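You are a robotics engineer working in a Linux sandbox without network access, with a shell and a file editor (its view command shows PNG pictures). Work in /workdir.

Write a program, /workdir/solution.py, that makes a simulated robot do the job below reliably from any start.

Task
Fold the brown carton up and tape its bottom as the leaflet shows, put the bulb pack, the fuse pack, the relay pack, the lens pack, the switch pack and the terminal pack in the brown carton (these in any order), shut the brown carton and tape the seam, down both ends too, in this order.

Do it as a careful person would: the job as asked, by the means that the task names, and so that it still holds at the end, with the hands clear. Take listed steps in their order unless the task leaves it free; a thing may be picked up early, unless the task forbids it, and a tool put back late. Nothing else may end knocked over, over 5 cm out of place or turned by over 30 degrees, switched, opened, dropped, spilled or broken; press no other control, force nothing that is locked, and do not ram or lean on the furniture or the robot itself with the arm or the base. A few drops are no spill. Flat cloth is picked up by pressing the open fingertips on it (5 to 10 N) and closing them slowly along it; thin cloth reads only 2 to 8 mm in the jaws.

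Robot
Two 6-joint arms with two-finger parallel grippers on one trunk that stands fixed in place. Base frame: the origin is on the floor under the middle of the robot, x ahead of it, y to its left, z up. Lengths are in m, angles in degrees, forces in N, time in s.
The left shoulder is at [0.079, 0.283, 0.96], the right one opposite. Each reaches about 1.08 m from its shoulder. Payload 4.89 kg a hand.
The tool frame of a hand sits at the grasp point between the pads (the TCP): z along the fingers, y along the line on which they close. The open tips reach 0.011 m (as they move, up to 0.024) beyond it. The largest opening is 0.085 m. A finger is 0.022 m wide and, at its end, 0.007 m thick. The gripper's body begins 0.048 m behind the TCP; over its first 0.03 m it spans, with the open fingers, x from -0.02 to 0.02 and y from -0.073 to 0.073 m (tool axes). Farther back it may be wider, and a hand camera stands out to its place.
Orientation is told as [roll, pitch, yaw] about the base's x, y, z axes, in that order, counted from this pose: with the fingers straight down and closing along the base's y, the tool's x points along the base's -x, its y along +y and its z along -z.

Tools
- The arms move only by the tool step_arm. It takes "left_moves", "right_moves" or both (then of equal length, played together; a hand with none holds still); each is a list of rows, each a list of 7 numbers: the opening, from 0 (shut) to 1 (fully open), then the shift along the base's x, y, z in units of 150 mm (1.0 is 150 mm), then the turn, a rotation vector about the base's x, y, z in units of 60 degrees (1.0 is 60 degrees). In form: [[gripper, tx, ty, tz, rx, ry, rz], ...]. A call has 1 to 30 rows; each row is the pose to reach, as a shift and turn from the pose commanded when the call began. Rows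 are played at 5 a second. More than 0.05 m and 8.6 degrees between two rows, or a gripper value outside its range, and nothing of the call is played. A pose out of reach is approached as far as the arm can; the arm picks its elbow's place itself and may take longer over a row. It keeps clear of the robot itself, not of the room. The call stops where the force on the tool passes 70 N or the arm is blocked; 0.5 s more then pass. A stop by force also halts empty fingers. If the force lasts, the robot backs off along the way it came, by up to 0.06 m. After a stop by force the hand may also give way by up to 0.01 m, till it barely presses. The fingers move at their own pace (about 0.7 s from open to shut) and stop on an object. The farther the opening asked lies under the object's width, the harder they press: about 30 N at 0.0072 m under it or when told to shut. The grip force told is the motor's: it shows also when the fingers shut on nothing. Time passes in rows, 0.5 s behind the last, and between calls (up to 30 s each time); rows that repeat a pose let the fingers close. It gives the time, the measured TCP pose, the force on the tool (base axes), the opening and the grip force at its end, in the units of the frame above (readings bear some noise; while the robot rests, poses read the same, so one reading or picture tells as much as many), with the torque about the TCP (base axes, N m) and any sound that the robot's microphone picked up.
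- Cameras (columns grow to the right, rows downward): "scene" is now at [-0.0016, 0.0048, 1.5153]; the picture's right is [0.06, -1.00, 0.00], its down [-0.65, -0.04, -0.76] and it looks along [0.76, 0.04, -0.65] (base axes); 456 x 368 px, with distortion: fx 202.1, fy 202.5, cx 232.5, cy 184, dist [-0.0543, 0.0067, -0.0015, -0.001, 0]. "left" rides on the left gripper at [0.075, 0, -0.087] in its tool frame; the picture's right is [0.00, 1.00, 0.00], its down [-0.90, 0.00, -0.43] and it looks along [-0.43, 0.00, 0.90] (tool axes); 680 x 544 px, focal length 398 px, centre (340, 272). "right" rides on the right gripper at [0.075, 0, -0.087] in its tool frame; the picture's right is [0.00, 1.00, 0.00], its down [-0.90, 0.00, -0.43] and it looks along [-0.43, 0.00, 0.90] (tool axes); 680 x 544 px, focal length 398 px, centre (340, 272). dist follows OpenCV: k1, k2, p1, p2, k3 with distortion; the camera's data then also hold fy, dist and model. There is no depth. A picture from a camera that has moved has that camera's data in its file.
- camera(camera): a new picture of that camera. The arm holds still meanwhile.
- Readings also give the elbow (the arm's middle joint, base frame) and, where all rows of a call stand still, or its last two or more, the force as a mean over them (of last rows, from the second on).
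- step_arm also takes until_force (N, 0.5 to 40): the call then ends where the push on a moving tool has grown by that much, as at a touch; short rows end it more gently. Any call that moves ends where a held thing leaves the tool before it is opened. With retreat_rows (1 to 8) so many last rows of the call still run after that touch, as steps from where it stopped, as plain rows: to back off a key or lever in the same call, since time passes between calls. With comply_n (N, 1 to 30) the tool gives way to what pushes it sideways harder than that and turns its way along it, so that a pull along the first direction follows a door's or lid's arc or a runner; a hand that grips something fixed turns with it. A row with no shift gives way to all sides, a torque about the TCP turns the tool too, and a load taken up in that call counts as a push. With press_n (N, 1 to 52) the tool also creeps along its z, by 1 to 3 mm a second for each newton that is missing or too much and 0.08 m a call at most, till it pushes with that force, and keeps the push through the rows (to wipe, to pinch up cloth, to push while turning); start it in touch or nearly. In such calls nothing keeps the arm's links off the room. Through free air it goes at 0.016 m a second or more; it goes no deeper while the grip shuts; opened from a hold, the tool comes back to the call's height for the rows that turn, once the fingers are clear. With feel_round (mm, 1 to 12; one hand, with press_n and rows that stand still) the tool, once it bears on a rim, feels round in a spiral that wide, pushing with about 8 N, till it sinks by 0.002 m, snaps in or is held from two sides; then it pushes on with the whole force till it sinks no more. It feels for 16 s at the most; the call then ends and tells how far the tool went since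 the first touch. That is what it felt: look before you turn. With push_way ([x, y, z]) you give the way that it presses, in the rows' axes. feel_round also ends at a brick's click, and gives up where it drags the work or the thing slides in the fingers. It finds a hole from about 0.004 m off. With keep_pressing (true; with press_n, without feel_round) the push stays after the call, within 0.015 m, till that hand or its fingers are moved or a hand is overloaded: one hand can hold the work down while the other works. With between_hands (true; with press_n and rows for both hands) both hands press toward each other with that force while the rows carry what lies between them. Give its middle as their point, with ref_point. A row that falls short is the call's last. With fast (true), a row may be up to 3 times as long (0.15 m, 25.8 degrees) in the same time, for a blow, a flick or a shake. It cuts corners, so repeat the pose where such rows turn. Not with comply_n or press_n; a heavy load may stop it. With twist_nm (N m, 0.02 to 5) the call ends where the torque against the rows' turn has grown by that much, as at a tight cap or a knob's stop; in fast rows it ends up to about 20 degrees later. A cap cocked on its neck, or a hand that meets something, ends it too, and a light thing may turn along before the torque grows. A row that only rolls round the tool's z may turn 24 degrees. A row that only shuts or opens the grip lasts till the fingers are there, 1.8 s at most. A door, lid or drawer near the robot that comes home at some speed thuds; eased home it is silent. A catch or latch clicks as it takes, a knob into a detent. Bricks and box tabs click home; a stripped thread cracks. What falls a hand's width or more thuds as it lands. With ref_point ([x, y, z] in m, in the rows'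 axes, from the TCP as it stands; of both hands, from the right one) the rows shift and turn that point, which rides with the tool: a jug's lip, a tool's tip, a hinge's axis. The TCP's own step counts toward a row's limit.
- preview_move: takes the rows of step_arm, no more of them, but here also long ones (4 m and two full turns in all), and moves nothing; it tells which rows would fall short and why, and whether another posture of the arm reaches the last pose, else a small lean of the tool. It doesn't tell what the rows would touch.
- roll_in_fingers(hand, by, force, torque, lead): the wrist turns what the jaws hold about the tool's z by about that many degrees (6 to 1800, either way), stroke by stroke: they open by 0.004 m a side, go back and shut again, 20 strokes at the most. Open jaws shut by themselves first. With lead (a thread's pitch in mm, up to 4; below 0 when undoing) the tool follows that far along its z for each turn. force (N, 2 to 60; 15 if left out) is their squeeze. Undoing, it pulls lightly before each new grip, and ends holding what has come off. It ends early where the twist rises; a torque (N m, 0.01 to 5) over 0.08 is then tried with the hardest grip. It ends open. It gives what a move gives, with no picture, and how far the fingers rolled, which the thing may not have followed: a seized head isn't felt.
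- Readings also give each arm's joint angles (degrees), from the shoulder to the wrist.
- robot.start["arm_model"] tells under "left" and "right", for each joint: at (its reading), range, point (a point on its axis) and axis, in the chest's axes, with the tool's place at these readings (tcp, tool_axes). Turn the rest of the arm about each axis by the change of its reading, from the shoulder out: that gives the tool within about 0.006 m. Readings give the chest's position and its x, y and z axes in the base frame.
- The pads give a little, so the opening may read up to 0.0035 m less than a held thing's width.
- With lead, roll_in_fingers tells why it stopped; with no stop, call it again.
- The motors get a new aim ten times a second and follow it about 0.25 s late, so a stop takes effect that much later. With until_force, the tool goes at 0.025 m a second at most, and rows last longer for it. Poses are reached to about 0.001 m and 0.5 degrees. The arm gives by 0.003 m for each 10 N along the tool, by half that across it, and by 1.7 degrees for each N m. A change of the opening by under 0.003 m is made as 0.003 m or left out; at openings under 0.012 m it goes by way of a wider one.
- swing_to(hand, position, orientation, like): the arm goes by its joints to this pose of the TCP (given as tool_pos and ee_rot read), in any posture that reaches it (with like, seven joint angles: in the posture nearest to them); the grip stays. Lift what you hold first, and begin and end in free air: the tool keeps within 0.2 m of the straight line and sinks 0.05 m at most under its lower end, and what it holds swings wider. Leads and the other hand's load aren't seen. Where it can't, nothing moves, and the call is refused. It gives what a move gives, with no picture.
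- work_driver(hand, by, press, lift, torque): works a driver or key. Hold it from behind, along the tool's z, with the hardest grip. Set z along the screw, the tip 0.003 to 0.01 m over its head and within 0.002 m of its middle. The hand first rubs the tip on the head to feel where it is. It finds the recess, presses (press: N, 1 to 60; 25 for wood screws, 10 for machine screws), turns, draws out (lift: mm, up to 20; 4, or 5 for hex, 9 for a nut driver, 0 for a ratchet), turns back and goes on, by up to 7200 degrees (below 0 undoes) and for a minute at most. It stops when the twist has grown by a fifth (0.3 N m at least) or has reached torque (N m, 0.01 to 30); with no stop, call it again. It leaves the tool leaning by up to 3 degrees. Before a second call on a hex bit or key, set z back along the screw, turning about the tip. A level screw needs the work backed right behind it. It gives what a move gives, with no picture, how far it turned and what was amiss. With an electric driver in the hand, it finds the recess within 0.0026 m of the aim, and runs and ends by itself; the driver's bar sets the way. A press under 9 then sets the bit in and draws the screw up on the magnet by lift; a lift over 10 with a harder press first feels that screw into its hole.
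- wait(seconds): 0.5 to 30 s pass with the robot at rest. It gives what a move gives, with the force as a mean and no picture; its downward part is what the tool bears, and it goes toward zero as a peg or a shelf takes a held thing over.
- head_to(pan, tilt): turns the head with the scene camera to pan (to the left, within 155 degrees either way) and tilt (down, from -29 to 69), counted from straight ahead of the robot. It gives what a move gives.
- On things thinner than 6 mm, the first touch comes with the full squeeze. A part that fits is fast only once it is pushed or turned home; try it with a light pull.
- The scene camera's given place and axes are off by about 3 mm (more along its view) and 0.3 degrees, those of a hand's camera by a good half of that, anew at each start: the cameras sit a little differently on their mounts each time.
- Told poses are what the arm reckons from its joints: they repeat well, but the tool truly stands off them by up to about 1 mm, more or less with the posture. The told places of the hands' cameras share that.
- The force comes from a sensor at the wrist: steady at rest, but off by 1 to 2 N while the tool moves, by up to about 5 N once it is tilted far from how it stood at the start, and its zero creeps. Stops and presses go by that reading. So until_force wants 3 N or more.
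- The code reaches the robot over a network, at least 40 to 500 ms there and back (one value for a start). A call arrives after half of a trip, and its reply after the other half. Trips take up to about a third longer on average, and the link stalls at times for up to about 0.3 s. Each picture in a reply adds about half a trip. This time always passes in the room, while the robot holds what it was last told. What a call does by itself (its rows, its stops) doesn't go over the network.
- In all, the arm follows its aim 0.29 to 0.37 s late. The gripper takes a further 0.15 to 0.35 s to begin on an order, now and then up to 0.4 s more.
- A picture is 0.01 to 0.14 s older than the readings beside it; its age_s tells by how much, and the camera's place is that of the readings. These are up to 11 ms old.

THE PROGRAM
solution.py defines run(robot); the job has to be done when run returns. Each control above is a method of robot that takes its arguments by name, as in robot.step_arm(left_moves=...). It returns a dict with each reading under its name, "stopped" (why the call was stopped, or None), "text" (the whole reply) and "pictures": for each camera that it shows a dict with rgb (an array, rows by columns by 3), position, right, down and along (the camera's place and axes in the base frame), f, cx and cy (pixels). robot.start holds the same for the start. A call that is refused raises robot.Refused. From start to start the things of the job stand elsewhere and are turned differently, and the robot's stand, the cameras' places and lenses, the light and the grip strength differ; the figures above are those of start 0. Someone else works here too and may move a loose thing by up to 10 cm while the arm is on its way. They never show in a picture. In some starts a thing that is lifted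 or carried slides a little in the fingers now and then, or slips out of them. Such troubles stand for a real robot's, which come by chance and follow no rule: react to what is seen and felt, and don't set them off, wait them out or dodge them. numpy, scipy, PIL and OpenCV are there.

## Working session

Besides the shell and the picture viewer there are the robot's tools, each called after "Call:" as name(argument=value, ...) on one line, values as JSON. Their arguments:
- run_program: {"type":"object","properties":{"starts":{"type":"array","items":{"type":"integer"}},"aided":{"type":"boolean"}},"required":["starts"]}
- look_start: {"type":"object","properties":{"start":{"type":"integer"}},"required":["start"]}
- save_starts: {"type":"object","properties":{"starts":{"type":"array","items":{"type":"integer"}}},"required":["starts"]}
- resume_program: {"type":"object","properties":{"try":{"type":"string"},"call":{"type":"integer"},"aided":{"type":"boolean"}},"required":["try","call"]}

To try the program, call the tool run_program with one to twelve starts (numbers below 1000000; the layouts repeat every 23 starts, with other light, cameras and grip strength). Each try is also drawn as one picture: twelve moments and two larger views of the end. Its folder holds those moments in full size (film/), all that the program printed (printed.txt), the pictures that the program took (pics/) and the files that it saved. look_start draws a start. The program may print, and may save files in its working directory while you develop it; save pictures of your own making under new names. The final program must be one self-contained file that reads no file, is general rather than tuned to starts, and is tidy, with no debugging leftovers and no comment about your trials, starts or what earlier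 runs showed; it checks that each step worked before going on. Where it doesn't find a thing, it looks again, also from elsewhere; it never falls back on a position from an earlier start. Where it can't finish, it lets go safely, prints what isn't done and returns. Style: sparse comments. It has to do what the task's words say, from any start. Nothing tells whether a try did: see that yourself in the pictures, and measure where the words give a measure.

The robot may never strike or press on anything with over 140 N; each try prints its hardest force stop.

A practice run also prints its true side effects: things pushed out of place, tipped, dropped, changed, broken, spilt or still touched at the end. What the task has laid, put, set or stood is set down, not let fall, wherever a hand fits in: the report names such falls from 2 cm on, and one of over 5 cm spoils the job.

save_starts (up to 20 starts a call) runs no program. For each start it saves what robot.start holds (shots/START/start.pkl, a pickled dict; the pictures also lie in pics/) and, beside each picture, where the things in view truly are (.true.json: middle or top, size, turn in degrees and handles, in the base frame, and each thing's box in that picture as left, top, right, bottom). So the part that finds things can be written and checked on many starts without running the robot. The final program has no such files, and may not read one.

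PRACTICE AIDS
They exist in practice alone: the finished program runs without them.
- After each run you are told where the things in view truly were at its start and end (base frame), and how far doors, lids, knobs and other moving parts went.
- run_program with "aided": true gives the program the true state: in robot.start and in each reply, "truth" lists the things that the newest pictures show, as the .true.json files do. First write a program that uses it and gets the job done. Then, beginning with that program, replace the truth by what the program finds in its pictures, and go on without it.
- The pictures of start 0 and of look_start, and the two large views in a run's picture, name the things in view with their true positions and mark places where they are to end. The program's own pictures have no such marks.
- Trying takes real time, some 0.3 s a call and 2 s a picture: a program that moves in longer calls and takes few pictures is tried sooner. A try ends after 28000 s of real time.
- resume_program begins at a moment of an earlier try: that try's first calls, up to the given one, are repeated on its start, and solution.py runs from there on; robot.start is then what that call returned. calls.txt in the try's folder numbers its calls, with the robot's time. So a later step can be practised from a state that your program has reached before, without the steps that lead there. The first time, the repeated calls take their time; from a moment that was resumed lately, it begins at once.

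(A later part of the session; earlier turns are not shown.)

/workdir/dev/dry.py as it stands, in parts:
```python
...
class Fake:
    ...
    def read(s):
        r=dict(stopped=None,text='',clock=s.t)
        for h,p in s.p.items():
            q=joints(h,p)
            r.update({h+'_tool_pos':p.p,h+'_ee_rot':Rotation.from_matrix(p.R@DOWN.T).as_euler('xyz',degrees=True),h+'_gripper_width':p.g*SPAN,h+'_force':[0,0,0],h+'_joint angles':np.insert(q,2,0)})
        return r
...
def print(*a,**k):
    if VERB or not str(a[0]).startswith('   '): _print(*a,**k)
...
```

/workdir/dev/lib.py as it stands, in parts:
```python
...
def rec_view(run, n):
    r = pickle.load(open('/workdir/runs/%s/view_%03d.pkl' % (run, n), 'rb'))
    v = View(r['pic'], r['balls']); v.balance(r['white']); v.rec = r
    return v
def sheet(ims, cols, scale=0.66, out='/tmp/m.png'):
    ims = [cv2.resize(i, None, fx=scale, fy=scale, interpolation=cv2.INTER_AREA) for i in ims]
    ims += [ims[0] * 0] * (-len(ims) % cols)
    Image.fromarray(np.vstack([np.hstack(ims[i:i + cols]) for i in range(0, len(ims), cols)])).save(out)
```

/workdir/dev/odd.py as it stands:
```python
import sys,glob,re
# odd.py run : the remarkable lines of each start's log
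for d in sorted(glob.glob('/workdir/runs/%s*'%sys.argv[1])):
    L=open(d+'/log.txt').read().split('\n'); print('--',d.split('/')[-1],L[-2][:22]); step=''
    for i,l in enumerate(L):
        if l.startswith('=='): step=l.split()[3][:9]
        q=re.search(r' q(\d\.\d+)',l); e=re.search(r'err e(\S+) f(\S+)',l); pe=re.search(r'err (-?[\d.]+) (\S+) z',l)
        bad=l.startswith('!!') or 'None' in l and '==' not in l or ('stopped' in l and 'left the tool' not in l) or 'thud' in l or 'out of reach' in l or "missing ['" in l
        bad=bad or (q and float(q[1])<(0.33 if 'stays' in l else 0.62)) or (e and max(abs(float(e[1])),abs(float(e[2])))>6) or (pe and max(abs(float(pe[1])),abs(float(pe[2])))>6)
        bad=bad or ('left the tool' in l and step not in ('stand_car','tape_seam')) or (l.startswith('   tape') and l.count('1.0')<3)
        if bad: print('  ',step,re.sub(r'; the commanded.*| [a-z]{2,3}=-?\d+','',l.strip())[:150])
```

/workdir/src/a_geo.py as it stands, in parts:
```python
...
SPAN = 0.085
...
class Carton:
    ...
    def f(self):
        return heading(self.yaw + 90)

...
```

Call:
run_program(starts=[2,4,5,6,7,8,9,10,11,12], aided=true)

```text
start 2: the program ran to its end; ended at 1460 s after 541 calls; force stops 0; side effects: none; picture: runs/044_start2/film.png
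truly, at the start (base frame, m): brown carton middle [0.855, -0.265, 0.722], turned -90.0 degrees; bulb pack middle [0.942, -0.03, 0.742], turned 93.0 degrees; brown carton inside top [0.813, -0.265, 0.798], turned -90.0 degrees; fuse pack middle [0.942, 0.056, 0.742], turned 88.0 degrees; relay pack middle [0.862, -0.031, 0.742], turned 92.0 degrees; lens pack middle [0.862, 0.055, 0.742], turned 95.0 degrees; switch pack middle [0.782, -0.032, 0.742], turned 89.0 degrees; terminal pack middle [0.782, 0.054, 0.742], turned 91.0 degrees; brown carton back bottom flap middle [0.769, -0.415, 0.731], turned to 0.0 degrees (shut 90.0, open 0.0); brown carton right bottom flap middle [0.773, -0.445, 0.724], turned to -0.0 degrees (shut 90.0, open 0.0); brown carton front bottom flap middle [0.769, -0.265, 0.722], turned to 0.0 degrees (shut 90.0, open 0.0); brown carton left bottom flap middle [0.773, -0.235, 0.728], turned to 0.0 degrees (shut 90.0, open 0.0); brown carton back wall middle [0.855, -0.415, 0.731], turned to 178.0 degrees (shut 90.0, open 0.0); brown carton left wall middle [0.855, -0.235, 0.728], turned to 2.0 degrees (shut 90.0, open 0.0); brown carton back top flap middle [0.942, -0.415, 0.731], turned to 0.0 degrees (shut 90.0, open 0.0)
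truly, at the end (base frame, m): brown carton middle [0.837, -0.203, 0.77], turned -47.0 degrees
truly, parts that move: brown carton back bottom flap turns from 90 (shut) to 0 (open) degrees: 0 at the start, -12.4 to 90.3 on the way, 89.9 at the end; brown carton right bottom flap turns from 90 (shut) to 0 (open) degrees: -0 at the start, -0.7 to 90.1 on the way, 89.7 at the end; brown carton front bottom flap turns from 90 (shut) to 0 (open) degrees: 0 at the start, 0 to 90.3 on the way, 90 at the end; brown carton left bottom flap turns from 90 (shut) to 0 (open) degrees: 0 at the start, 0 to 91.8 on the way, 89.7 at the end; brown carton back wall turns from 90 (shut) to 0 (open) degrees: 178 at the start, 45 to 178 on the way, 91.8 at the end; brown carton left wall turns from 90 (shut) to 0 (open) degrees: 2 at the start, 2 to 135 on the way, 88.2 at the end; brown carton back top flap turns from 90 (shut) to 0 (open) degrees: 0 at the start, -39.8 to 90.3 on the way, 90.1 at the end; brown carton front top flap turns from 90 (shut) to 0 (open) degrees: 0 at the start, -33.6 to 90.1 on the way, 90.1 at the end
OK

start 4: the program ran to its end; ended at 1432 s after 489 calls; force stops 0; side effects: none; picture: runs/044_start4/film.png
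truly, at the start (base frame, m): bulb pack middle [0.764, 0.164, 0.742], turned -82.0 degrees; brown carton inside top [0.811, -0.128, 0.798], turned -105.0 degrees; fuse pack middle [0.772, 0.079, 0.742], turned -87.0 degrees; relay pack middle [0.844, 0.172, 0.742], turned -83.0 degrees; lens pack middle [0.852, 0.086, 0.742], turned -80.0 degrees; switch pack middle [0.923, 0.18, 0.742], turned -86.0 degrees; terminal pack middle [0.931, 0.094, 0.742], turned -84.0 degrees; brown carton back bottom flap middle [0.73, -0.262, 0.731], turned to 0.0 degrees (shut 90.0, open 0.0); brown carton back wall middle [0.814, -0.284, 0.731], turned to 178.0 degrees (shut 90.0, open 0.0); brown carton back top flap middle [0.897, -0.306, 0.731], turned to 0.0 degrees (shut 90.0, open 0.0); brown carton front bottom flap middle [0.768, -0.117, 0.722], turned to 0.0 degrees (shut 90.0, open 0.0); brown carton left bottom flap middle [0.78, -0.089, 0.728], turned to 0.0 degrees (shut 90.0, open 0.0); brown carton left wall middle [0.859, -0.11, 0.728], turned to 2.0 degrees (shut 90.0, open 0.0); brown carton front top flap middle [0.935, -0.161, 0.722], turned to 0.0 degrees (shut 90.0, open 0.0); brown carton left top flap middle [0.939, -0.131, 0.728], turned to 0.0 degrees (shut 90.0, open 0.0); red tape gun middle [0.889, -0.527, 0.749], turned 8.0 degrees
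truly, at the end (base frame, m): brown carton middle [0.842, -0.108, 0.77], turned -50.0 degrees; bulb pack middle [0.719, -0.134, 0.745], turned 40.0 degrees; brown carton inside top [0.783, -0.157, 0.728], turned -50.0 degrees; fuse pack middle [0.77, -0.095, 0.745], turned 39.0 degrees; relay pack middle [0.795, -0.222, 0.745], turned 40.0 degrees; lens pack middle [0.846, -0.18, 0.745], turned -140.0 degrees; switch pack middle [0.784, -0.159, 0.779], turned 40.0 degrees; terminal pack middle [0.783, -0.156, 0.743], turned -180.0 degrees; brown carton back top flap middle [0.709, -0.222, 0.849], turned to -35.9 degrees (shut 90.0, open 0.0); brown carton left top flap middle [0.715, -0.075, 0.852], turned to -0.8 degrees (shut 90.0, open 0.0); brown carton right top flap middle [0.853, -0.24, 0.852], turned to -0.0 degrees (shut 90.0, open 0.0); brown carton front top flap middle [0.859, -0.094, 0.85], turned to -33.5 degrees (shut 90.0, open 0.0); brown carton back wall middle [0.726, -0.208, 0.77], turned to 91.0 degrees (shut 90.0, open 0.0); brown carton left wall middle [0.716, -0.075, 0.77], turned to 89.0 degrees (shut 90.0, open 0.0); brown carton right wall middle [0.852, -0.24, 0.77], turned to 89.0 degrees (shut 90.0, open 0.0); brown carton back bottom flap middle [0.755, -0.183, 0.722], turned to 90.1 degrees (shut 90.0, open 0.0)
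truly, parts that move: brown carton back bottom flap turns from 90 (shut) to 0 (open) degrees: 0 at the start, -19.2 to 90.3 on the way, 90.1 at the end; brown carton back wall turns from 90 (shut) to 0 (open) degrees: 178 at the start, 45 to 178 on the way, 91 at the end; brown carton back top flap turns from 90 (shut) to 0 (open) degrees: 0 at the start, -40.1 to 2.6 on the way, -35.9 at the end; brown carton front bottom flap turns from 90 (shut) to 0 (open) degrees: 0 at the start, -1.5 to 90.3 on the way, 90.1 at the end; brown carton left bottom flap turns from 90 (shut) to 0 (open) degrees: 0 at the start, -0.1 to 91.7 on the way, 89.8 at the end; brown carton left wall turns from 90 (shut) to 0 (open) degrees: 2 at the start, 2 to 135 on the way, 89 at the end; brown carton front top flap turns from 90 (shut) to 0 (open) degrees: 0 at the start, -33.5 to 3.8 on the way, -33.5 at the end; brown carton left top flap turns from 90 (shut) to 0 (open) degrees: 0 at the start, -0.9 to 0 on the way, -0.8 at the end
!! #417 Failed('the terminal pack was not found') ['pack_up:1845', 'take_stock:1839', 'seek_packs:1696']
!! #441 Failed('the terminal pack was not found') ['pack_up:1842', 'seek_packs:1696']
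!! #465 Failed('the terminal pack was not found') ['pack_up:1842', 'seek_packs:1696']
!! #489 Failed('the terminal pack was not found') ['pack_up:1842', 'seek_packs:1696']
FAILED #489 Failed('put the packs in') ['work:2048']

start 5: the program ran to its end; ended at 622 s after 258 calls; force stops 1, the hardest at 80 N; side effects: post carton back bottom is still touched; post carton front bottom is still touched; post gun is still touched; picture: runs/044_start5/film.png
truly, at the start (base frame, m): brown carton middle [0.771, -0.18, 0.722], turned -92.0 degrees; bulb pack middle [0.814, 0.171, 0.742], turned 167.0 degrees; brown carton inside top [0.729, -0.179, 0.798], turned -92.0 degrees; fuse pack middle [0.731, 0.194, 0.742], turned 162.0 degrees; relay pack middle [0.793, 0.094, 0.742], turned 166.0 degrees; lens pack middle [0.71, 0.117, 0.742], turned 169.0 degrees; switch pack middle [0.772, 0.017, 0.742], turned 163.0 degrees; terminal pack middle [0.689, 0.039, 0.742], turned 165.0 degrees; brown carton left bottom flap middle [0.69, -0.147, 0.728], turned to 0.0 degrees (shut 90.0, open 0.0); brown carton front bottom flap middle [0.685, -0.177, 0.722], turned to 0.0 degrees (shut 90.0, open 0.0); brown carton back bottom flap middle [0.679, -0.327, 0.731], turned to 0.0 degrees (shut 90.0, open 0.0); green packing tray middle [0.751, 0.105, 0.726], turned 165.0 degrees; brown carton left wall middle [0.772, -0.15, 0.728], turned to 2.0 degrees (shut 90.0, open 0.0); brown carton back wall middle [0.765, -0.33, 0.731], turned to 178.0 degrees (shut 90.0, open 0.0); brown carton left top flap middle [0.854, -0.153, 0.728], turned to 0.0 degrees (shut 90.0, open 0.0); brown carton front top flap middle [0.857, -0.183, 0.722], turned to 0.0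 degrees (shut 90.0, open 0.0)
truly, at the end (base frame, m): brown carton middle [0.639, -0.228, 0.844], turned -44.0 degrees; bulb pack middle [0.814, 0.171, 0.742], turned 167.0 degrees; brown carton inside top [0.693, -0.172, 0.886], turned -44.0 degrees; fuse pack middle [0.731, 0.194, 0.742], turned 162.0 degrees; relay pack middle [0.793, 0.094, 0.742], turned 166.0 degrees; lens pack middle [0.71, 0.117, 0.742], turned 169.0 degrees; terminal pack middle [0.689, 0.039, 0.742], turned 165.0 degrees; brown carton left bottom flap middle [0.644, -0.127, 0.888], turned to 89.7 degrees (shut 90.0, open 0.0); brown carton front bottom flap middle [0.666, -0.2, 0.892], turned to 90.0 degrees (shut 90.0, open 0.0); red tape gun middle [0.737, -0.61, 0.753], turned 93.0 degrees; brown carton back bottom flap middle [0.722, -0.147, 0.892], turned to 90.0 degrees (shut 90.0, open 0.0); brown carton left wall middle [0.617, -0.1, 0.844], turned to 88.4 degrees (shut 90.0, open 0.0); brown carton back wall middle [0.749, -0.12, 0.844], turned to 91.6 degrees (shut 90.0, open 0.0); brown carton right bottom flap middle [0.744, -0.221, 0.888], turned to 89.7 degrees (shut 90.0, open 0.0); brown carton left top flap middle [0.617, -0.099, 0.762], turned to -0.4 degrees (shut 90.0, open 0.0); brown carton right wall middle [0.771, -0.248, 0.844], turned to 88.4 degrees (shut 90.0, open 0.0)
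truly, parts that move: brown carton left bottom flap turns from 90 (shut) to 0 (open) degrees: 0 at the start, 0 to 92.4 on the way, 89.7 at the end; brown carton front bottom flap turns from 90 (shut) to 0 (open) degrees: 0 at the start, 0 to 90.3 on the way, 90 at the end; brown carton back bottom flap turns from 90 (shut) to 0 (open) degrees: 0 at the start, -14.5 to 90.3 on the way, 90 at the end; brown carton left wall turns from 90 (shut) to 0 (open) degrees: 2 at the start, 2 to 135 on the way, 88.4 at the end; brown carton back wall turns from 90 (shut) to 0 (open) degrees: 178 at the start, 45 to 178 on the way, 91.6 at the end; brown carton left top flap turns from 90 (shut) to 0 (open) degrees: 0 at the start, -0.4 to 0 on the way, -0.4 at the end; brown carton front top flap turns from 90 (shut) to 0 (open) degrees: 0 at the start, 0 to 6.2 on the way, 4.1 at the end; brown carton back top flap turns from 90 (shut) to 0 (open) degrees: 0 at the start, 0 to 2.9 on the way, 1.1 at the end
!! #129 Failed('the carton is not felt where it should be') ['seal:1580', 'tape_seam:1556', 'bear:1534']
!! #191 Failed('the carton is not felt where it should be') ['seal:1580', 'tape_seam:1556', 'bear:1534']
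!! #253 Failed('the carton is not felt where it should be') ['seal:1580', 'tape_seam:1556', 'bear:1534']
!! #258 Failed('stopped in row 3 (right hand): the force on the tool passed its limit at 80 N (the readings are from a ['let_go:1857', 'put_gun_back:1520', 'move:838', 'do:835']
FAILED #258 Failed('tape its bottom') ['work:2048']

start 6: the program ran to its end; ended at 1464 s after 549 calls; force stops 0; side effects: none; picture: runs/044_start6/film.png
truly, at the start (base frame, m): brown carton middle [0.851, -0.299, 0.722], turned -97.0 degrees; bulb pack middle [0.969, 0.008, 0.742], turned 119.0 degrees; brown carton inside top [0.809, -0.294, 0.798], turned -97.0 degrees; fuse pack middle [0.931, 0.084, 0.742], turned 114.0 degrees; relay pack middle [0.898, -0.028, 0.742], turned 118.0 degrees; lens pack middle [0.859, 0.048, 0.742], turned 121.0 degrees; switch pack middle [0.827, -0.064, 0.742], turned 115.0 degrees; terminal pack middle [0.788, 0.012, 0.742], turned 117.0 degrees; brown carton back bottom flap middle [0.748, -0.437, 0.731], turned to 0.0 degrees (shut 90.0, open 0.0); brown carton front bottom flap middle [0.765, -0.289, 0.722], turned to 0.0 degrees (shut 90.0, open 0.0); brown carton left bottom flap middle [0.773, -0.259, 0.728], turned to 0.0 degrees (shut 90.0, open 0.0); brown carton back wall middle [0.833, -0.448, 0.731], turned to 178.0 degrees (shut 90.0, open 0.0); green packing tray middle [0.879, 0.01, 0.726], turned 117.0 degrees; brown carton left wall middle [0.854, -0.269, 0.728], turned to 2.0 degrees (shut 90.0, open 0.0)
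truly, at the end (base frame, m): brown carton middle [0.833, -0.234, 0.77], turned -45.0 degrees; bulb pack middle [0.802, -0.269, 0.777], turned -135.0 degrees; brown carton inside top [0.779, -0.288, 0.728], turned -45.0 degrees; fuse pack middle [0.802, -0.27, 0.813], turned -135.0 degrees; relay pack middle [0.801, -0.269, 0.742], turned 45.0 degrees; lens pack middle [0.755, -0.316, 0.742], turned -135.0 degrees; switch pack middle [0.845, -0.313, 0.745], turned 46.0 degrees; terminal pack middle [0.798, -0.36, 0.745], turned -136.0 degrees; brown carton back top flap middle [0.712, -0.362, 0.849], turned to -35.7 degrees (shut 90.0, open 0.0); brown carton left top flap middle [0.705, -0.214, 0.852], turned to -0.7 degrees (shut 90.0, open 0.0); brown carton right top flap middle [0.856, -0.366, 0.852], turned to -0.2 degrees (shut 90.0, open 0.0); brown carton front top flap middle [0.848, -0.219, 0.85], turned to -33.3 degrees (shut 90.0, open 0.0); brown carton back wall middle [0.728, -0.346, 0.77], turned to 92.4 degrees (shut 90.0, open 0.0); brown carton left wall middle [0.706, -0.214, 0.77], turned to 87.6 degrees (shut 90.0, open 0.0); brown carton right wall middle [0.856, -0.366, 0.77], turned to 87.6 degrees (shut 90.0, open 0.0)
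truly, parts that move: brown carton back bottom flap turns from 90 (shut) to 0 (open) degrees: 0 at the start, -13.5 to 90.3 on the way, 90 at the end; brown carton front bottom flap turns from 90 (shut) to 0 (open) degrees: 0 at the start, 0 to 90.3 on the way, 90 at the end; brown carton left bottom flap turns from 90 (shut) to 0 (open) degrees: 0 at the start, 0 to 93 on the way, 89.7 at the end; brown carton back wall turns from 90 (shut) to 0 (open) degrees: 178 at the start, 45 to 178 on the way, 92.4 at the end; brown carton left wall turns from 90 (shut) to 0 (open) degrees: 2 at the start, 2 to 135 on the way, 87.6 at the end; brown carton back top flap turns from 90 (shut) to 0 (open) degrees: 0 at the start, -37.4 to 2.3 on the way, -35.7 at the end; brown carton front top flap turns from 90 (shut) to 0 (open) degrees: 0 at the start, -34.1 to 6.1 on the way, -33.3 at the end; brown carton left top flap turns from 90 (shut) to 0 (open) degrees: 0 at the start, -0.8 to 0 on the way, -0.7 at the end
!! #471 Failed('the bulb pack was not found') ['pack_up:1845', 'take_stock:1839', 'seek_packs:1696']
!! #497 Failed('the bulb pack was not found') ['pack_up:1842', 'seek_packs:1696']
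!! #523 Failed('the bulb pack was not found') ['pack_up:1842', 'seek_packs:1696']
!! #549 Failed('the bulb pack was not found') ['pack_up:1842', 'seek_packs:1696']
FAILED #549 Failed('put the packs in') ['work:2048']

start 7: the program ran to its end; ended at 1299 s after 515 calls; force stops 0; side effects: none; picture: runs/044_start7/film.png
truly, at the start (base frame, m): brown carton middle [0.85, -0.121, 0.722], turned -97.0 degrees; bulb pack middle [0.876, 0.273, 0.742], turned 172.0 degrees; brown carton inside top [0.808, -0.116, 0.798], turned -97.0 degrees; fuse pack middle [0.791, 0.288, 0.742], turned 167.0 degrees; relay pack middle [0.862, 0.194, 0.742], turned 171.0 degrees; lens pack middle [0.777, 0.209, 0.742], turned 174.0 degrees; switch pack middle [0.848, 0.116, 0.742], turned 168.0 degrees; terminal pack middle [0.763, 0.13, 0.742], turned 170.0 degrees; brown carton back bottom flap middle [0.745, -0.259, 0.731], turned to 0.0 degrees (shut 90.0, open 0.0); brown carton front bottom flap middle [0.764, -0.11, 0.722], turned to 0.0 degrees (shut 90.0, open 0.0); brown carton left bottom flap middle [0.772, -0.081, 0.728], turned to 0.0 degrees (shut 90.0, open 0.0); brown carton back wall middle [0.831, -0.27, 0.731], turned to 178.0 degrees (shut 90.0, open 0.0); brown carton left wall middle [0.854, -0.091, 0.728], turned to 2.0 degrees (shut 90.0, open 0.0); brown carton back top flap middle [0.917, -0.281, 0.731], turned to 0.0 degrees (shut 90.0, open 0.0); brown carton front top flap middle [0.935, -0.132, 0.722], turned to 0.0 degrees (shut 90.0, open 0.0); brown carton left top flap middle [0.935, -0.102, 0.728], turned to 0.0 degrees (shut 90.0, open 0.0)
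truly, at the end (base frame, m): brown carton middle [0.848, -0.075, 0.77], turned -48.0 degrees
truly, parts that move: brown carton back bottom flap turns from 90 (shut) to 0 (open) degrees: 0 at the start, -18.4 to 90.3 on the way, 90 at the end; brown carton front bottom flap turns from 90 (shut) to 0 (open) degrees: 0 at the start, 0 to 90.3 on the way, 90 at the end; brown carton left bottom flap turns from 90 (shut) to 0 (open) degrees: 0 at the start, -0.2 to 92.6 on the way, 89.7 at the end; brown carton back wall turns from 90 (shut) to 0 (open) degrees: 178 at the start, 45 to 178 on the way, 91.7 at the end; brown carton left wall turns from 90 (shut) to 0 (open) degrees: 2 at the start, 2 to 135 on the way, 88.3 at the end; brown carton back top flap turns from 90 (shut) to 0 (open) degrees: 0 at the start, -41.6 to 90.3 on the way, 90.2 at the end; brown carton front top flap turns from 90 (shut) to 0 (open) degrees: 0 at the start, -31.8 to 90.2 on the way, 90.2 at the end; brown carton left top flap turns from 90 (shut) to 0 (open) degrees: 0 at the start, -0.8 to 90.7 on the way, 89.9 at the end
OK

start 8: the program ran to its end; ended at 1155 s after 479 calls; force stops 0; side effects: none; picture: runs/044_start8/film.png
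truly, at the start (base frame, m): brown carton middle [0.812, -0.126, 0.722], turned -96.0 degrees; bulb pack middle [0.717, 0.058, 0.742], turned 9.0 degrees; brown carton inside top [0.77, -0.121, 0.798], turned -96.0 degrees; fuse pack middle [0.802, 0.069, 0.742], turned 4.0 degrees; relay pack middle [0.707, 0.138, 0.742], turned 8.0 degrees; lens pack middle [0.793, 0.148, 0.742], turned 11.0 degrees; switch pack middle [0.698, 0.217, 0.742], turned 5.0 degrees; terminal pack middle [0.783, 0.227, 0.742], turned 7.0 degrees; brown carton back bottom flap middle [0.71, -0.266, 0.731], turned to 0.0 degrees (shut 90.0, open 0.0); brown carton right bottom flap middle [0.711, -0.296, 0.724], turned to -0.0 degrees (shut 90.0, open 0.0); brown carton front bottom flap middle [0.726, -0.117, 0.722], turned to 0.0 degrees (shut 90.0, open 0.0); brown carton left bottom flap middle [0.733, -0.087, 0.728], turned to 0.0 degrees (shut 90.0, open 0.0); brown carton back wall middle [0.796, -0.275, 0.731], turned to 178.0 degrees (shut 90.0, open 0.0); brown carton left wall middle [0.815, -0.096, 0.728], turned to 2.0 degrees (shut 90.0, open 0.0); green packing tray middle [0.75, 0.143, 0.726], turned 7.0 degrees; brown carton back top flap middle [0.882, -0.284, 0.731], turned to 0.0 degrees (shut 90.0, open 0.0)
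truly, at the end (base frame, m): brown carton middle [0.797, -0.121, 0.77], turned -44.0 degrees
truly, parts that move: brown carton back bottom flap turns from 90 (shut) to 0 (open) degrees: 0 at the start, -20 to 90.3 on the way, 90 at the end; brown carton right bottom flap turns from 90 (shut) to 0 (open) degrees: -0 at the start, -1 to 92.6 on the way, 89.8 at the end; brown carton front bottom flap turns from 90 (shut) to 0 (open) degrees: 0 at the start, -1.2 to 90.3 on the way, 90 at the end; brown carton left bottom flap turns from 90 (shut) to 0 (open) degrees: 0 at the start, 0 to 92.8 on the way, 89.7 at the end; brown carton back wall turns from 90 (shut) to 0 (open) degrees: 178 at the start, 45 to 178 on the way, 91.1 at the end; brown carton left wall turns from 90 (shut) to 0 (open) degrees: 2 at the start, 2 to 135 on the way, 88.9 at the end; brown carton back top flap turns from 90 (shut) to 0 (open) degrees: 0 at the start, -59.3 to 90.3 on the way, 90.2 at the end; brown carton left top flap turns from 90 (shut) to 0 (open) degrees: 0 at the start, -1.3 to 91.9 on the way, 89.9 at the end
OK

start 9: the program ran to its end; ended at 1565 s after 593 calls; force stops 0; side effects: none; picture: runs/044_start9/film.png
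truly, at the start (base frame, m): brown carton middle [0.842, -0.146, 0.722], turned -91.0 degrees; bulb pack middle [0.85, 0.233, 0.742], turned -106.0 degrees; brown carton inside top [0.8, -0.146, 0.798], turned -91.0 degrees; fuse pack middle [0.823, 0.152, 0.742], turned -111.0 degrees; relay pack middle [0.926, 0.208, 0.742], turned -107.0 degrees; lens pack middle [0.899, 0.127, 0.742], turned -104.0 degrees; switch pack middle [1.002, 0.183, 0.742], turned -110.0 degrees; terminal pack middle [0.975, 0.101, 0.742], turned -108.0 degrees; brown carton left bottom flap middle [0.76, -0.115, 0.728], turned to 0.0 degrees (shut 90.0, open 0.0); brown carton front bottom flap middle [0.756, -0.145, 0.722], turned to 0.0 degrees (shut 90.0, open 0.0); brown carton back bottom flap middle [0.754, -0.295, 0.731], turned to 0.0 degrees (shut 90.0, open 0.0); brown carton right bottom flap middle [0.757, -0.325, 0.724], turned to -0.0 degrees (shut 90.0, open 0.0); brown carton left wall middle [0.842, -0.116, 0.728], turned to 2.0 degrees (shut 90.0, open 0.0); brown carton back wall middle [0.84, -0.296, 0.731], turned to 178.0 degrees (shut 90.0, open 0.0)
truly, at the end (base frame, m): brown carton middle [0.85, -0.07, 0.77], turned -47.0 degrees
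truly, parts that move: brown carton left bottom flap turns from 90 (shut) to 0 (open) degrees: 0 at the start, -0.4 to 92.5 on the way, 89.7 at the end; brown carton front bottom flap turns from 90 (shut) to 0 (open) degrees: 0 at the start, 0 to 90.3 on the way, 90 at the end; brown carton back bottom flap turns from 90 (shut) to 0 (open) degrees: 0 at the start, -14.4 to 90.3 on the way, 90 at the end; brown carton right bottom flap turns from 90 (shut) to 0 (open) degrees: -0 at the start, -1.4 to 92.5 on the way, 89.7 at the end; brown carton left wall turns from 90 (shut) to 0 (open) degrees: 2 at the start, 2 to 135 on the way, 88.2 at the end; brown carton back wall turns from 90 (shut) to 0 (open) degrees: 178 at the start, 45 to 178 on the way, 91.8 at the end; brown carton left top flap turns from 90 (shut) to 0 (open) degrees: 0 at the start, -0.9 to 91.2 on the way, 89.8 at the end; brown carton front top flap turns from 90 (shut) to 0 (open) degrees: 0 at the start, -32.6 to 90.1 on the way, 90.1 at the end
OK

start 10: the program ran to its end; ended at 1421 s after 499 calls; force stops 0; side effects: none; picture: runs/044_start10/film.png
truly, at the start (base frame, m): brown carton middle [0.811, -0.139, 0.722], turned -114.0 degrees; bulb pack middle [0.827, 0.235, 0.742], turned 172.0 degrees; brown carton inside top [0.773, -0.122, 0.798], turned -114.0 degrees; fuse pack middle [0.743, 0.25, 0.742], turned 167.0 degrees; relay pack middle [0.813, 0.156, 0.742], turned 171.0 degrees; lens pack middle [0.728, 0.172, 0.742], turned 174.0 degrees; switch pack middle [0.798, 0.077, 0.742], turned 168.0 degrees; terminal pack middle [0.714, 0.093, 0.742], turned 170.0 degrees; brown carton back bottom flap middle [0.672, -0.241, 0.731], turned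 to 0.0 degrees (shut 90.0, open 0.0); green packing tray middle [0.77, 0.164, 0.726], turned 170.0 degrees; brown carton front bottom flap middle [0.733, -0.104, 0.722], turned to 0.0 degrees (shut 90.0, open 0.0); brown carton left bottom flap middle [0.748, -0.078, 0.728], turned to 0.0 degrees (shut 90.0, open 0.0); brown carton back wall middle [0.75, -0.276, 0.731], turned to 178.0 degrees (shut 90.0, open 0.0); brown carton left wall middle [0.824, -0.112, 0.728], turned to 2.0 degrees (shut 90.0, open 0.0); brown carton back top flap middle [0.829, -0.311, 0.731], turned to 0.0 degrees (shut 90.0, open 0.0)
truly, at the end (base frame, m): brown carton middle [0.799, -0.088, 0.77], turned -49.0 degrees
truly, parts that move: brown carton back bottom flap turns from 90 (shut) to 0 (open) degrees: 0 at the start, -18.6 to 90.3 on the way, 89.9 at the end; brown carton front bottom flap turns from 90 (shut) to 0 (open) degrees: 0 at the start, 0 to 90.3 on the way, 90 at the end; brown carton left bottom flap turns from 90 (shut) to 0 (open) degrees: 0 at the start, -0.4 to 91.9 on the way, 89.7 at the end; brown carton back wall turns from 90 (shut) to 0 (open) degrees: 178 at the start, 45 to 178 on the way, 91.3 at the end; brown carton left wall turns from 90 (shut) to 0 (open) degrees: 2 at the start, 2 to 135 on the way, 88.7 at the end; brown carton back top flap turns from 90 (shut) to 0 (open) degrees: 0 at the start, -39.3 to 90.3 on the way, 90.2 at the end; brown carton left top flap turns from 90 (shut) to 0 (open) degrees: 0 at the start, -0.6 to 90 on the way, 89.9 at the end; brown carton front top flap turns from 90 (shut) to 0 (open) degrees: 0 at the start, -33.8 to 90.3 on the way, 90.2 at the end
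OK

start 11: the program ran to its end; ended at 372 s after 140 calls; force stops 0; side effects: post carton back bottom is still touched; post carton front bottom is still touched; picture: runs/044_start11/film.png
truly, at the start (base frame, m): brown carton middle [0.718, -0.211, 0.722], turned -78.0 degrees; bulb pack middle [0.774, 0.169, 0.742], turned 167.0 degrees; brown carton inside top [0.677, -0.22, 0.798], turned -78.0 degrees; fuse pack middle [0.691, 0.191, 0.742], turned 162.0 degrees; relay pack middle [0.753, 0.091, 0.742], turned 166.0 degrees; lens pack middle [0.67, 0.114, 0.742], turned 169.0 degrees; switch pack middle [0.732, 0.014, 0.742], turned 163.0 degrees; terminal pack middle [0.649, 0.037, 0.742], turned 165.0 degrees; brown carton back bottom flap middle [0.664, -0.376, 0.731], turned to 0.0 degrees (shut 90.0, open 0.0); brown carton back wall middle [0.749, -0.358, 0.731], turned to 178.0 degrees (shut 90.0, open 0.0); brown carton front bottom flap middle [0.634, -0.229, 0.722], turned to 0.0 degrees (shut 90.0, open 0.0); brown carton left bottom flap middle [0.632, -0.198, 0.728], turned to 0.0 degrees (shut 90.0, open 0.0); brown carton left wall middle [0.712, -0.182, 0.728], turned to 2.0 degrees (shut 90.0, open 0.0); green packing tray middle [0.712, 0.103, 0.726], turned 165.0 degrees; brown carton back top flap middle [0.833, -0.34, 0.731], turned to 0.0 degrees (shut 90.0, open 0.0); brown carton front top flap middle [0.803, -0.194, 0.722], turned to 0.0 degrees (shut 90.0, open 0.0)
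truly, at the end (base frame, m): brown carton middle [0.644, -0.226, 0.844], turned -42.0 degrees; bulb pack middle [0.774, 0.169, 0.742], turned 167.0 degrees; brown carton inside top [0.695, -0.169, 0.886], turned -42.0 degrees; fuse pack middle [0.691, 0.191, 0.742], turned 162.0 degrees; relay pack middle [0.753, 0.091, 0.742], turned 166.0 degrees; lens pack middle [0.67, 0.114, 0.742], turned 169.0 degrees; switch pack middle [0.732, 0.014, 0.742], turned 163.0 degrees; terminal pack middle [0.649, 0.037, 0.742], turned 165.0 degrees; brown carton left bottom flap middle [0.645, -0.127, 0.888], turned to 89.7 degrees (shut 90.0, open 0.0); brown carton front bottom flap middle [0.668, -0.2, 0.906], turned to 69.0 degrees (shut 90.0, open 0.0); brown carton back bottom flap middle [0.726, -0.145, 0.892], turned to 89.8 degrees (shut 90.0, open 0.0); brown carton right bottom flap middle [0.75, -0.216, 0.888], turned to 89.7 degrees (shut 90.0, open 0.0); brown carton left wall middle [0.618, -0.1, 0.844], turned to 87.4 degrees (shut 90.0, open 0.0); brown carton back wall middle [0.751, -0.116, 0.844], turned to 92.6 degrees (shut 90.0, open 0.0); brown carton right wall middle [0.777, -0.242, 0.844], turned to 87.4 degrees (shut 90.0, open 0.0); brown carton left top flap middle [0.617, -0.099, 0.762], turned to -1.2 degrees (shut 90.0, open 0.0)
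truly, parts that move: brown carton back bottom flap turns from 90 (shut) to 0 (open) degrees: 0 at the start, -14.1 to 90.3 on the way, 89.8 at the end; brown carton back wall turns from 90 (shut) to 0 (open) degrees: 178 at the start, 45 to 178 on the way, 92.6 at the end; brown carton front bottom flap turns from 90 (shut) to 0 (open) degrees: 0 at the start, -0.8 to 90.3 on the way, 69 at the end; brown carton left bottom flap turns from 90 (shut) to 0 (open) degrees: 0 at the start, -0.2 to 90 on the way, 89.7 at the end; brown carton left wall turns from 90 (shut) to 0 (open) degrees: 2 at the start, 2 to 135 on the way, 87.4 at the end; brown carton back top flap turns from 90 (shut) to 0 (open) degrees: 0 at the start, 0 to 4.1 on the way, 2.1 at the end; brown carton front top flap turns from 90 (shut) to 0 (open) degrees: 0 at the start, 0 to 6.2 on the way, 6.2 at the end; brown carton left top flap turns from 90 (shut) to 0 (open) degrees: 0 at the start, -1.3 to 0 on the way, -1.2 at the end
!! #99 Failed('the roller of the tape gun was not seen') ['seal:1580', 'tape_seam:1552']
!! #112 Failed("stopped in row 4 (right hand): the force on the tool changed by as much as was asked; the commanded po ['seal:1576', 'spread_flaps:1660', 'do:835']
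!! #126 Failed("stopped in row 4 (left hand): the force on the tool changed by as much as was asked; the commanded pos ['seal:1576', 'spread_flaps:1660', 'do:835']
!! #140 Failed("stopped in row 4 (left hand): the force on the tool changed by as much as was asked; the commanded pos ['seal:1576', 'spread_flaps:1660', 'do:835']
FAILED #140 Failed('tape its bottom') ['work:2048']

start 12: the program ran to its end; ended at 1250 s after 475 calls; force stops 0; side effects: post carton back top is still touched; post carton front top is still touched; picture: runs/044_start12/film.png
truly, at the start (base frame, m): brown carton middle [0.713, -0.254, 0.722], turned -86.0 degrees; bulb pack middle [0.822, -0.02, 0.742], turned 43.0 degrees; brown carton inside top [0.672, -0.257, 0.798], turned -86.0 degrees; fuse pack middle [0.887, 0.036, 0.742], turned 38.0 degrees; relay pack middle [0.77, 0.04, 0.742], turned 42.0 degrees; lens pack middle [0.835, 0.096, 0.742], turned 45.0 degrees; switch pack middle [0.717, 0.1, 0.742], turned 39.0 degrees; terminal pack middle [0.782, 0.157, 0.742], turned 41.0 degrees; brown carton back bottom flap middle [0.639, -0.41, 0.731], turned to 0.0 degrees (shut 90.0, open 0.0); brown carton front bottom flap middle [0.627, -0.261, 0.722], turned to 0.0 degrees (shut 90.0, open 0.0); brown carton left bottom flap middle [0.629, -0.23, 0.728], turned to 0.0 degrees (shut 90.0, open 0.0); brown carton back wall middle [0.725, -0.404, 0.731], turned to 178.0 degrees (shut 90.0, open 0.0); brown carton left wall middle [0.711, -0.224, 0.728], turned to 2.0 degrees (shut 90.0, open 0.0); brown carton back top flap middle [0.811, -0.397, 0.731], turned to 0.0 degrees (shut 90.0, open 0.0); brown carton front top flap middle [0.8, -0.248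, 0.722], turned to 0.0 degrees (shut 90.0, open 0.0); brown carton left top flap middle [0.793, -0.218, 0.728], turned to 0.0 degrees (shut 90.0, open 0.0)
truly, at the end (base frame, m): brown carton middle [0.743, -0.093, 0.77], turned -49.0 degrees; lens pack middle [0.709, -0.122, 0.741], turned 42.0 degrees; switch pack middle [0.668, -0.077, 0.745], turned 42.0 degrees; terminal pack middle [0.697, -0.214, 0.745], turned -139.0 degrees; brown carton left top flap middle [0.642, -0.093, 0.814], turned to 89.7 degrees (shut 90.0, open 0.0); brown carton back top flap middle [0.655, -0.175, 0.837], turned to 59.8 degrees (shut 90.0, open 0.0); brown carton front top flap middle [0.714, -0.118, 0.819], turned to 89.3 degrees (shut 90.0, open 0.0); brown carton right top flap middle [0.731, -0.197, 0.814], turned to 89.6 degrees (shut 90.0, open 0.0); brown carton left wall middle [0.616, -0.065, 0.77], turned to 88.3 degrees (shut 90.0, open 0.0); brown carton back wall middle [0.63, -0.197, 0.77], turned to 91.7 degrees (shut 90.0, open 0.0); brown carton left bottom flap middle [0.642, -0.093, 0.725], turned to 89.7 degrees (shut 90.0, open 0.0); brown carton right wall middle [0.757, -0.225, 0.77], turned to 88.3 degrees (shut 90.0, open 0.0); brown carton right bottom flap middle [0.731, -0.197, 0.725], turned to 89.7 degrees (shut 90.0, open 0.0); green packing tray middle [0.802, 0.068, 0.726], turned 41.0 degrees
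truly, parts that move: brown carton back bottom flap turns from 90 (shut) to 0 (open) degrees: 0 at the start, -17.6 to 90.3 on the way, 90 at the end; brown carton front bottom flap turns from 90 (shut) to 0 (open) degrees: 0 at the start, -1.5 to 90.3 on the way, 90 at the end; brown carton left bottom flap turns from 90 (shut) to 0 (open) degrees: 0 at the start, 0 to 90 on the way, 89.7 at the end; brown carton back wall turns from 90 (shut) to 0 (open) degrees: 178 at the start, 45 to 178 on the way, 91.7 at the end; brown carton left wall turns from 90 (shut) to 0 (open) degrees: 2 at the start, 2 to 135 on the way, 88.3 at the end; brown carton back top flap turns from 90 (shut) to 0 (open) degrees: 0 at the start, -58.6 to 90.3 on the way, 59.8 at the end; brown carton front top flap turns from 90 (shut) to 0 (open) degrees: 0 at the start, -33.9 to 90 on the way, 89.3 at the end; brown carton left top flap turns from 90 (shut) to 0 (open) degrees: 0 at the start, -1.4 to 92.2 on the way, 89.7 at the end
!! #433 Failed('the roller of the tape gun was not seen') ['seal:1580', 'tape_seam:1552']
!! #447 Failed("stopped in row 3 (left hand): the force on the tool changed by as much as was asked; the commanded pos ['seal:1576', 'spread_flaps:1660', 'do:835']
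!! #461 Failed("stopped in row 3 (left hand): the force on the tool changed by as much as was asked; the commanded pos ['seal:1576', 'spread_flaps:1660', 'do:835']
!! #475 Failed("stopped in row 3 (left hand): the force on the tool changed by as much as was asked; the commanded pos ['seal:1576', 'spread_flaps:1660', 'do:835']
FAILED #475 Failed('shut it and tape the seam') ['work:2048']
```

```bash
cd /workdir; python3 dev/odd.py 044 | cut -c1-135 | awk '!/seek (bulb|terminal) None/' | head -90
```

```text
-- 044_start10 == #499 t1421 end upr(
   move_pack #265 stays q0.31
-- 044_start11 == #140 t372 end inv(0
   tape_seam hold None
   tape_seam !! #99 Failed('the roller of the tape gun was not seen') ['seal:1580', 'tape_seam:1552']
   let_go #112 stopped in row 4 (right hand): the force on the tool changed by as much as was asked
   let_go !! #112 Failed("stopped in row 4 (right hand): the force on the tool changed by as much as was asked
   let_go #126 stopped in row 4 (left hand): the force on the tool changed by as much as was asked
   let_go !! #126 Failed("stopped in row 4 (left hand): the force on the tool changed by as much as was asked
   let_go #140 stopped in row 4 (left hand): the force on the tool changed by as much as was asked
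   let_go !! #140 Failed("stopped in row 4 (left hand): the force on the tool changed by as much as was asked
-- 044_start12 == #475 t1250 end upr(
   move_pack #301 stopped in row 10 (right hand): the force on the tool changed by as much as was asked
   tape_seam #430 heard: thud | stopped in row 8 (right hand): the held thing left the tool
   tape_seam hold None
   tape_seam !! #433 Failed('the roller of the tape gun was not seen') ['seal:1580', 'tape_seam:1552']
   let_go #435 stopped in row 2 (left hand): the held thing left the tool
   let_go #447 stopped in row 3 (left hand): the force on the tool changed by as much as was asked
   let_go !! #447 Failed("stopped in row 3 (left hand): the force on the tool changed by as much as was asked
   let_go #461 stopped in row 3 (left hand): the force on the tool changed by as much as was asked
   let_go !! #461 Failed("stopped in row 3 (left hand): the force on the tool changed by as much as was asked
   let_go #475 stopped in row 3 (left hand): the force on the tool changed by as much as was asked
   let_go !! #475 Failed("stopped in row 3 (left hand): the force on the tool changed by as much as was asked
-- 044_start2 == #541 t1460 end upr(
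   move_pack #274 stays q0.30
   move_pack #287 stopped in row 3 (right hand): the held thing left the tool
   move_pack #349 stopped in row 3 (right hand): the held thing left the tool
   move_pack #353 right hand out of reach, approached as far as the arm can: row 3 (row 3: joint 3 at its end (1 is at the shoulder); s
   move_pack #371 stopped in row 3 (left hand): the held thing left the tool
-- 044_start4 == #489 t1432 end upr(
   fold_long #93 stopped in row 1 (left hand): the held thing left the tool
   move_pack missing ['terminal']
   move_pack !! #417 Failed('the terminal pack was not found') ['pack_up:1845', 'take_stock:1839', 'seek_packs:1696']
   pack_up !! #441 Failed('the terminal pack was not found') ['pack_up:1842', 'seek_packs:1696']
   pack_up !! #465 Failed('the terminal pack was not found') ['pack_up:1842', 'seek_packs:1696']
   pack_up !! #489 Failed('the terminal pack was not found') ['pack_up:1842', 'seek_packs:1696']
-- 044_start5 == #258 t622 end inv(0
   tape_seam !! #129 Failed('the carton is not felt where it should be') ['seal:1580', 'tape_seam:1556', 'bear:1534']
   tape_seam !! #191 Failed('the carton is not felt where it should be') ['seal:1580', 'tape_seam:1556', 'bear:1534']
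   tape_seam !! #253 Failed('the carton is not felt where it should be') ['seal:1580', 'tape_seam:1556', 'bear:1534']
   put_gun_b #255 heard: snap, thud | stopped in row 30 (right hand): the held thing left the tool
   put_gun_b #258 stopped in row 3 (right hand): the force on the tool passed its limit at 80 N (the readings are from after the stop)
   put_gun_b !! #258 Failed('stopped in row 3 (right hand): the force on the tool passed its limit at 80 N (the readings are from a ['l
-- 044_start6 == #549 t1464 end upr(
   open_wide #257 see upr(0.7796 -0.2908 -41.2 c90 n10 f1 r-0 l3) q0.78 err e7.7 f-2.3 yaw0.8
   pack_up #273 seek switch err 1.8 -6.3 z0.0 yaw0
   move_pack #302 stopped in row 3 (right hand): the held thing left the tool
   move_pack #367 stopped in row 3 (left hand): the held thing left the tool
   move_pack missing ['bulb', 'relay', 'switch']
   move_pack #457 seek relay None
   move_pack #457 seek switch None
   move_pack #462 seek relay None
   move_pack #462 seek switch err 8.2 13.1 z-1.6 yaw4
   move_pack #466 seek relay None
   move_pack #471 seek relay None
   move_pack !! #471 Failed('the bulb pack was not found') ['pack_up:1845', 'take_stock:1839', 'seek_packs:1696']
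   pack_up #483 seek relay None
   pack_up #488 seek relay None
   pack_up #492 seek relay None
   pack_up #497 seek relay None
   pack_up !! #497 Failed('the bulb pack was not found') ['pack_up:1842', 'seek_packs:1696']
   pack_up #509 seek relay None
   pack_up #514 seek relay None
   pack_up #518 seek relay None
   pack_up #523 seek relay None
   pack_up !! #523 Failed('the bulb pack was not found') ['pack_up:1842', 'seek_packs:1696']
   pack_up #535 seek relay None
   pack_up #540 seek relay None
   pack_up #544 seek relay None
   pack_up #549 seek relay None
   pack_up !! #549 Failed('the bulb pack was not found') ['pack_up:1842', 'seek_packs:1696']
-- 044_start7 == #515 t1299 end upr(
-- 044_start8 == #479 t1155 end upr(
   tip_carto #179 see sid(0.7193 -0.1397 -87.0 c90 n0 f0 r0 l0) q0.78 err e-1.2 f-6.6 yaw1.0
   tip_carto #201 stopped in row 3 (right hand): the held thing left the tool
   tip_carto #209 see upr(0.7219 -0.1507 -97.4 c90 n0 f0 r0 l0) q0.60 err e1.3 f-4.0 yaw-0.4
   tip_carto #209 see upr(0.7220 -0.1503 -97.1 c90 n0 f0 r0 l0) q0.61 err e0.8 f-4.0 yaw-0.1
   tip_carto #209 see upr(0.7217 -0.1501 -97.4 c90 n0 f0 r0 l0) q0.61 err e0.7 f-4.2 yaw-0.4
   tip_carto #209 see sid(0.7655 -0.1498 -95.2 c90 n0 f0 r0 l0) q0.50 err e-3.8 f39.3 yaw1.8
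   tip_carto #209 see sid(0.7658 -0.1498 -95.2 c90 n0 f0 r0 l0) q0.51 err e-3.8 f39.6 yaw1.8
   tip_carto #209 see sid(0.7386 -0.1531 -92.5 c90 n0 f0 r0 l0) q0.55 err e2.6 f12.7 yaw4.5
   open_wide #235 see upr(0.7283 -0.1899 -51.3 c90 n4 f-1 r-33 l-31) q0.61 err e-3.0 f-4.3 yaw0.7
   open_wide #235 see upr(0.7286 -0.1897 -51.5 c90 n4 f-1 r-33 l-31) q0.60 err e-2.9 f-4.0 yaw0.5
   open_wide #235 see upr(0.7285 -0.1897 -51.4 c90 n4 f-1 r-33 l-31) q0.60 err e-2.9 f-4.0 yaw0.6
   open_wide #235 see upr(0.7280 -0.1901 -51.6 c90 n3 f-0 r-33 l-32) q0.61 err e-2.9 f-4.7 yaw0.4
   move_pack #249 stopped in row 1 (right hand): the held thing left the tool
   fold_long #389 stopped in row 9 (right hand): the held thing left the tool
-- 044_start9 == #593 t1565 end upr(
   tip_carto #183 stopped in row 3 (right hand): the held thing left the tool
   tip_carto #186 stopped in row 3 (right hand): the held thing left the tool
```

```bash
cd /workdir; sed -n '/take_gun/,$p' runs/044_start5/log.txt | cut -c1-90 | grep -v "stays" | tr '\n' ';' | sed 's/   / /g; s/bear //g; s/inv([^)]*)//g' | cut -c1-1500; echo; grep -h "hold " runs/044_*/log.txt runs/041*/log.txt | tr '\n' ' '; echo; ls runs/044_start5/view_{08,09,10}* runs/044_start11/view_0{8,9}* | sed 's/.*start//' | tr '\n' ' '; sed -n '/take_gun/,/!!/p' runs/044_start11/log.txt | cut -c1-100
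```

```text
== #95 t268 take_gun  22:04; gun (0.6921 -0.5633 16.6) 0.9062190304711183; gun 0.8357296080553094;== #106 t299 tape_seam  22:04; hold 0.1931 45.4; -0.0030 3.8; 0.0001 5.1; 0.0021 5.8; 0.0035 5.9; 0.0048 6.0; 0.0060 5.7; 0.0076 6.2; 0.0087 6.4;!! #129 Failed('the carton is not felt where it should be') ['seal:1580', 'tape_seam:1556';== #129 t335 let_go  22:06;== #130 t337 put_gun_back  22:06; #145 see  q0.89 err e-0.4 f0.4 yaw1.3 bbf=; 0.0120 15.3; 0.0151 19.8; #157 see  q0.89 err e-0.0 f2.3 yaw1.5 bbf=;== #157 t402 take_gun  22:07; gun (0.6951 -0.5617 17.5) 0.9080129443002821; gun 0.8138138956104429;== #168 t434 tape_seam  22:08; hold 0.1912 45.7; -0.0030 4.0; -0.0001 5.6; 0.0015 6.0; 0.0028 6.4; 0.0037 6.7; 0.0044 6.6; 0.0051 6.5; 0.0060 6.7;!! #191 Failed('the carton is not felt where it should be') ['seal:1580', 'tape_seam:1556';== #191 t470 let_go  22:09;== #192 t472 put_gun_back  22:09; #207 see  q0.86 err e-0.2 f0.7 yaw0.4 bbf=; 0.0120 15.8; 0.0147 19.3; #219 see  q0.89 err e0.1 f2.6 yaw0.5 bbf=9;== #219 t539 take_gun  22:10; gun (0.6987 -0.5586 17.8) 0.9291755526422573; gun 0.8456511731879366;== #230 t570 tape_seam  22:11; hold 0.1920 45.1; -0.0030 3.6; 0.0002 5.1; 0.0022 5.8; 0.0036 6.5; 0.0045 6.0; 0.0058 5.9; 0.0071 5.9; 0.0084 5.9;!! #253 Failed('the carton is not felt where it should be') ['seal:1580', 'tape_seam:1556';== #253 t606 let_go  22:12;== #254 t609 put_gun_back  22:12; #255 heard: snap, thud | stopped in row 30 (right hand): the held thing left the tool;

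   hold 0.1899 44.6    hold 0.1898 35.4    hold None    hold 0.1942 40.2    hold None    hold 0.1936 43.6    hold 0.1945 46.5    hold 0.1891 34.4    hold 0.1931 45.4    hold 0.1912 45.7    hold 0.1920 45.1    hold 0.1920 34.5    hold 0.1888 35.3    hold 0.1920 34.5    hold 0.1911 34.2    hold 0.1913 33.6    hold 0.1904 42.7    hold 0.1920 45.1    hold 0.1924 37.2    hold 0.1899 44.6    hold 0.1908 44.2    hold 0.1891 34.1 
11/view_082.pkl 11/view_086.pkl 11/view_089.pkl 11/view_095.pkl 11/view_099.pkl 5/view_095.pkl 5/view_099.pkl 5/view_102.pkl 5/view_108.pkl == #82 t219 take_gun inv(0.6920 -0.1887 -46.3 c90 n90 f90 r90 l90) 22:03
   gun (0.6835 -0.5727 7.2) 0.9067071087927066
   gun 0.8673597368033079
== #93 t249 tape_seam inv(0.6920 -0.1887 -46.3 c90 n90 f90 r90 l90) 22:04
   #96 stopped in row 8 (right hand): the held thing left the tool; the commanded pose is now the me
   hold None
!! #99 Failed('the roller of the tape gun was not seen') ['seal:1580', 'tape_seam:1552']ls: cannot access 'runs/044_start5/view_08*': No such file or directory
```

```bash
cd /workdir; cat > /tmp/t11.py <<'EOF'
exec(open('/workdir/dev/lib.py').read())
L=[('044_start11',99),('044_start12',433),('044_start5',112),('044_start11',108),('044_start12',442),('044_start5',144)]
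ims=[]
for r,n in L:
    ns=sorted(int(f[-7:-4]) for f in glob.glob('/workdir/runs/%s/view_*'%r)); n=min(ns,key=lambda k:abs(k-n)); v=rec_view(r,n); print(r,n,v.rec['h'],round(v.rec['pose']['right']['g']*SPAN,4),v.rec['truth'].get('red tape gun',{}).get('centre'))
    ims.append(v.rgb.clip(0,255).astype(np.uint8))
sheet(ims,3,.55)
EOF
python3 /tmp/t11.py
```

```text
044_start11 99 left 0.0 None
044_start12 433 left 0.0 None
044_start5 111 left 0.0221 [0.841, -0.307, 1.056]
044_start11 106 right 0.0848 None
044_start12 441 right 0.085 None
044_start5 144 left 0.0848 None
```

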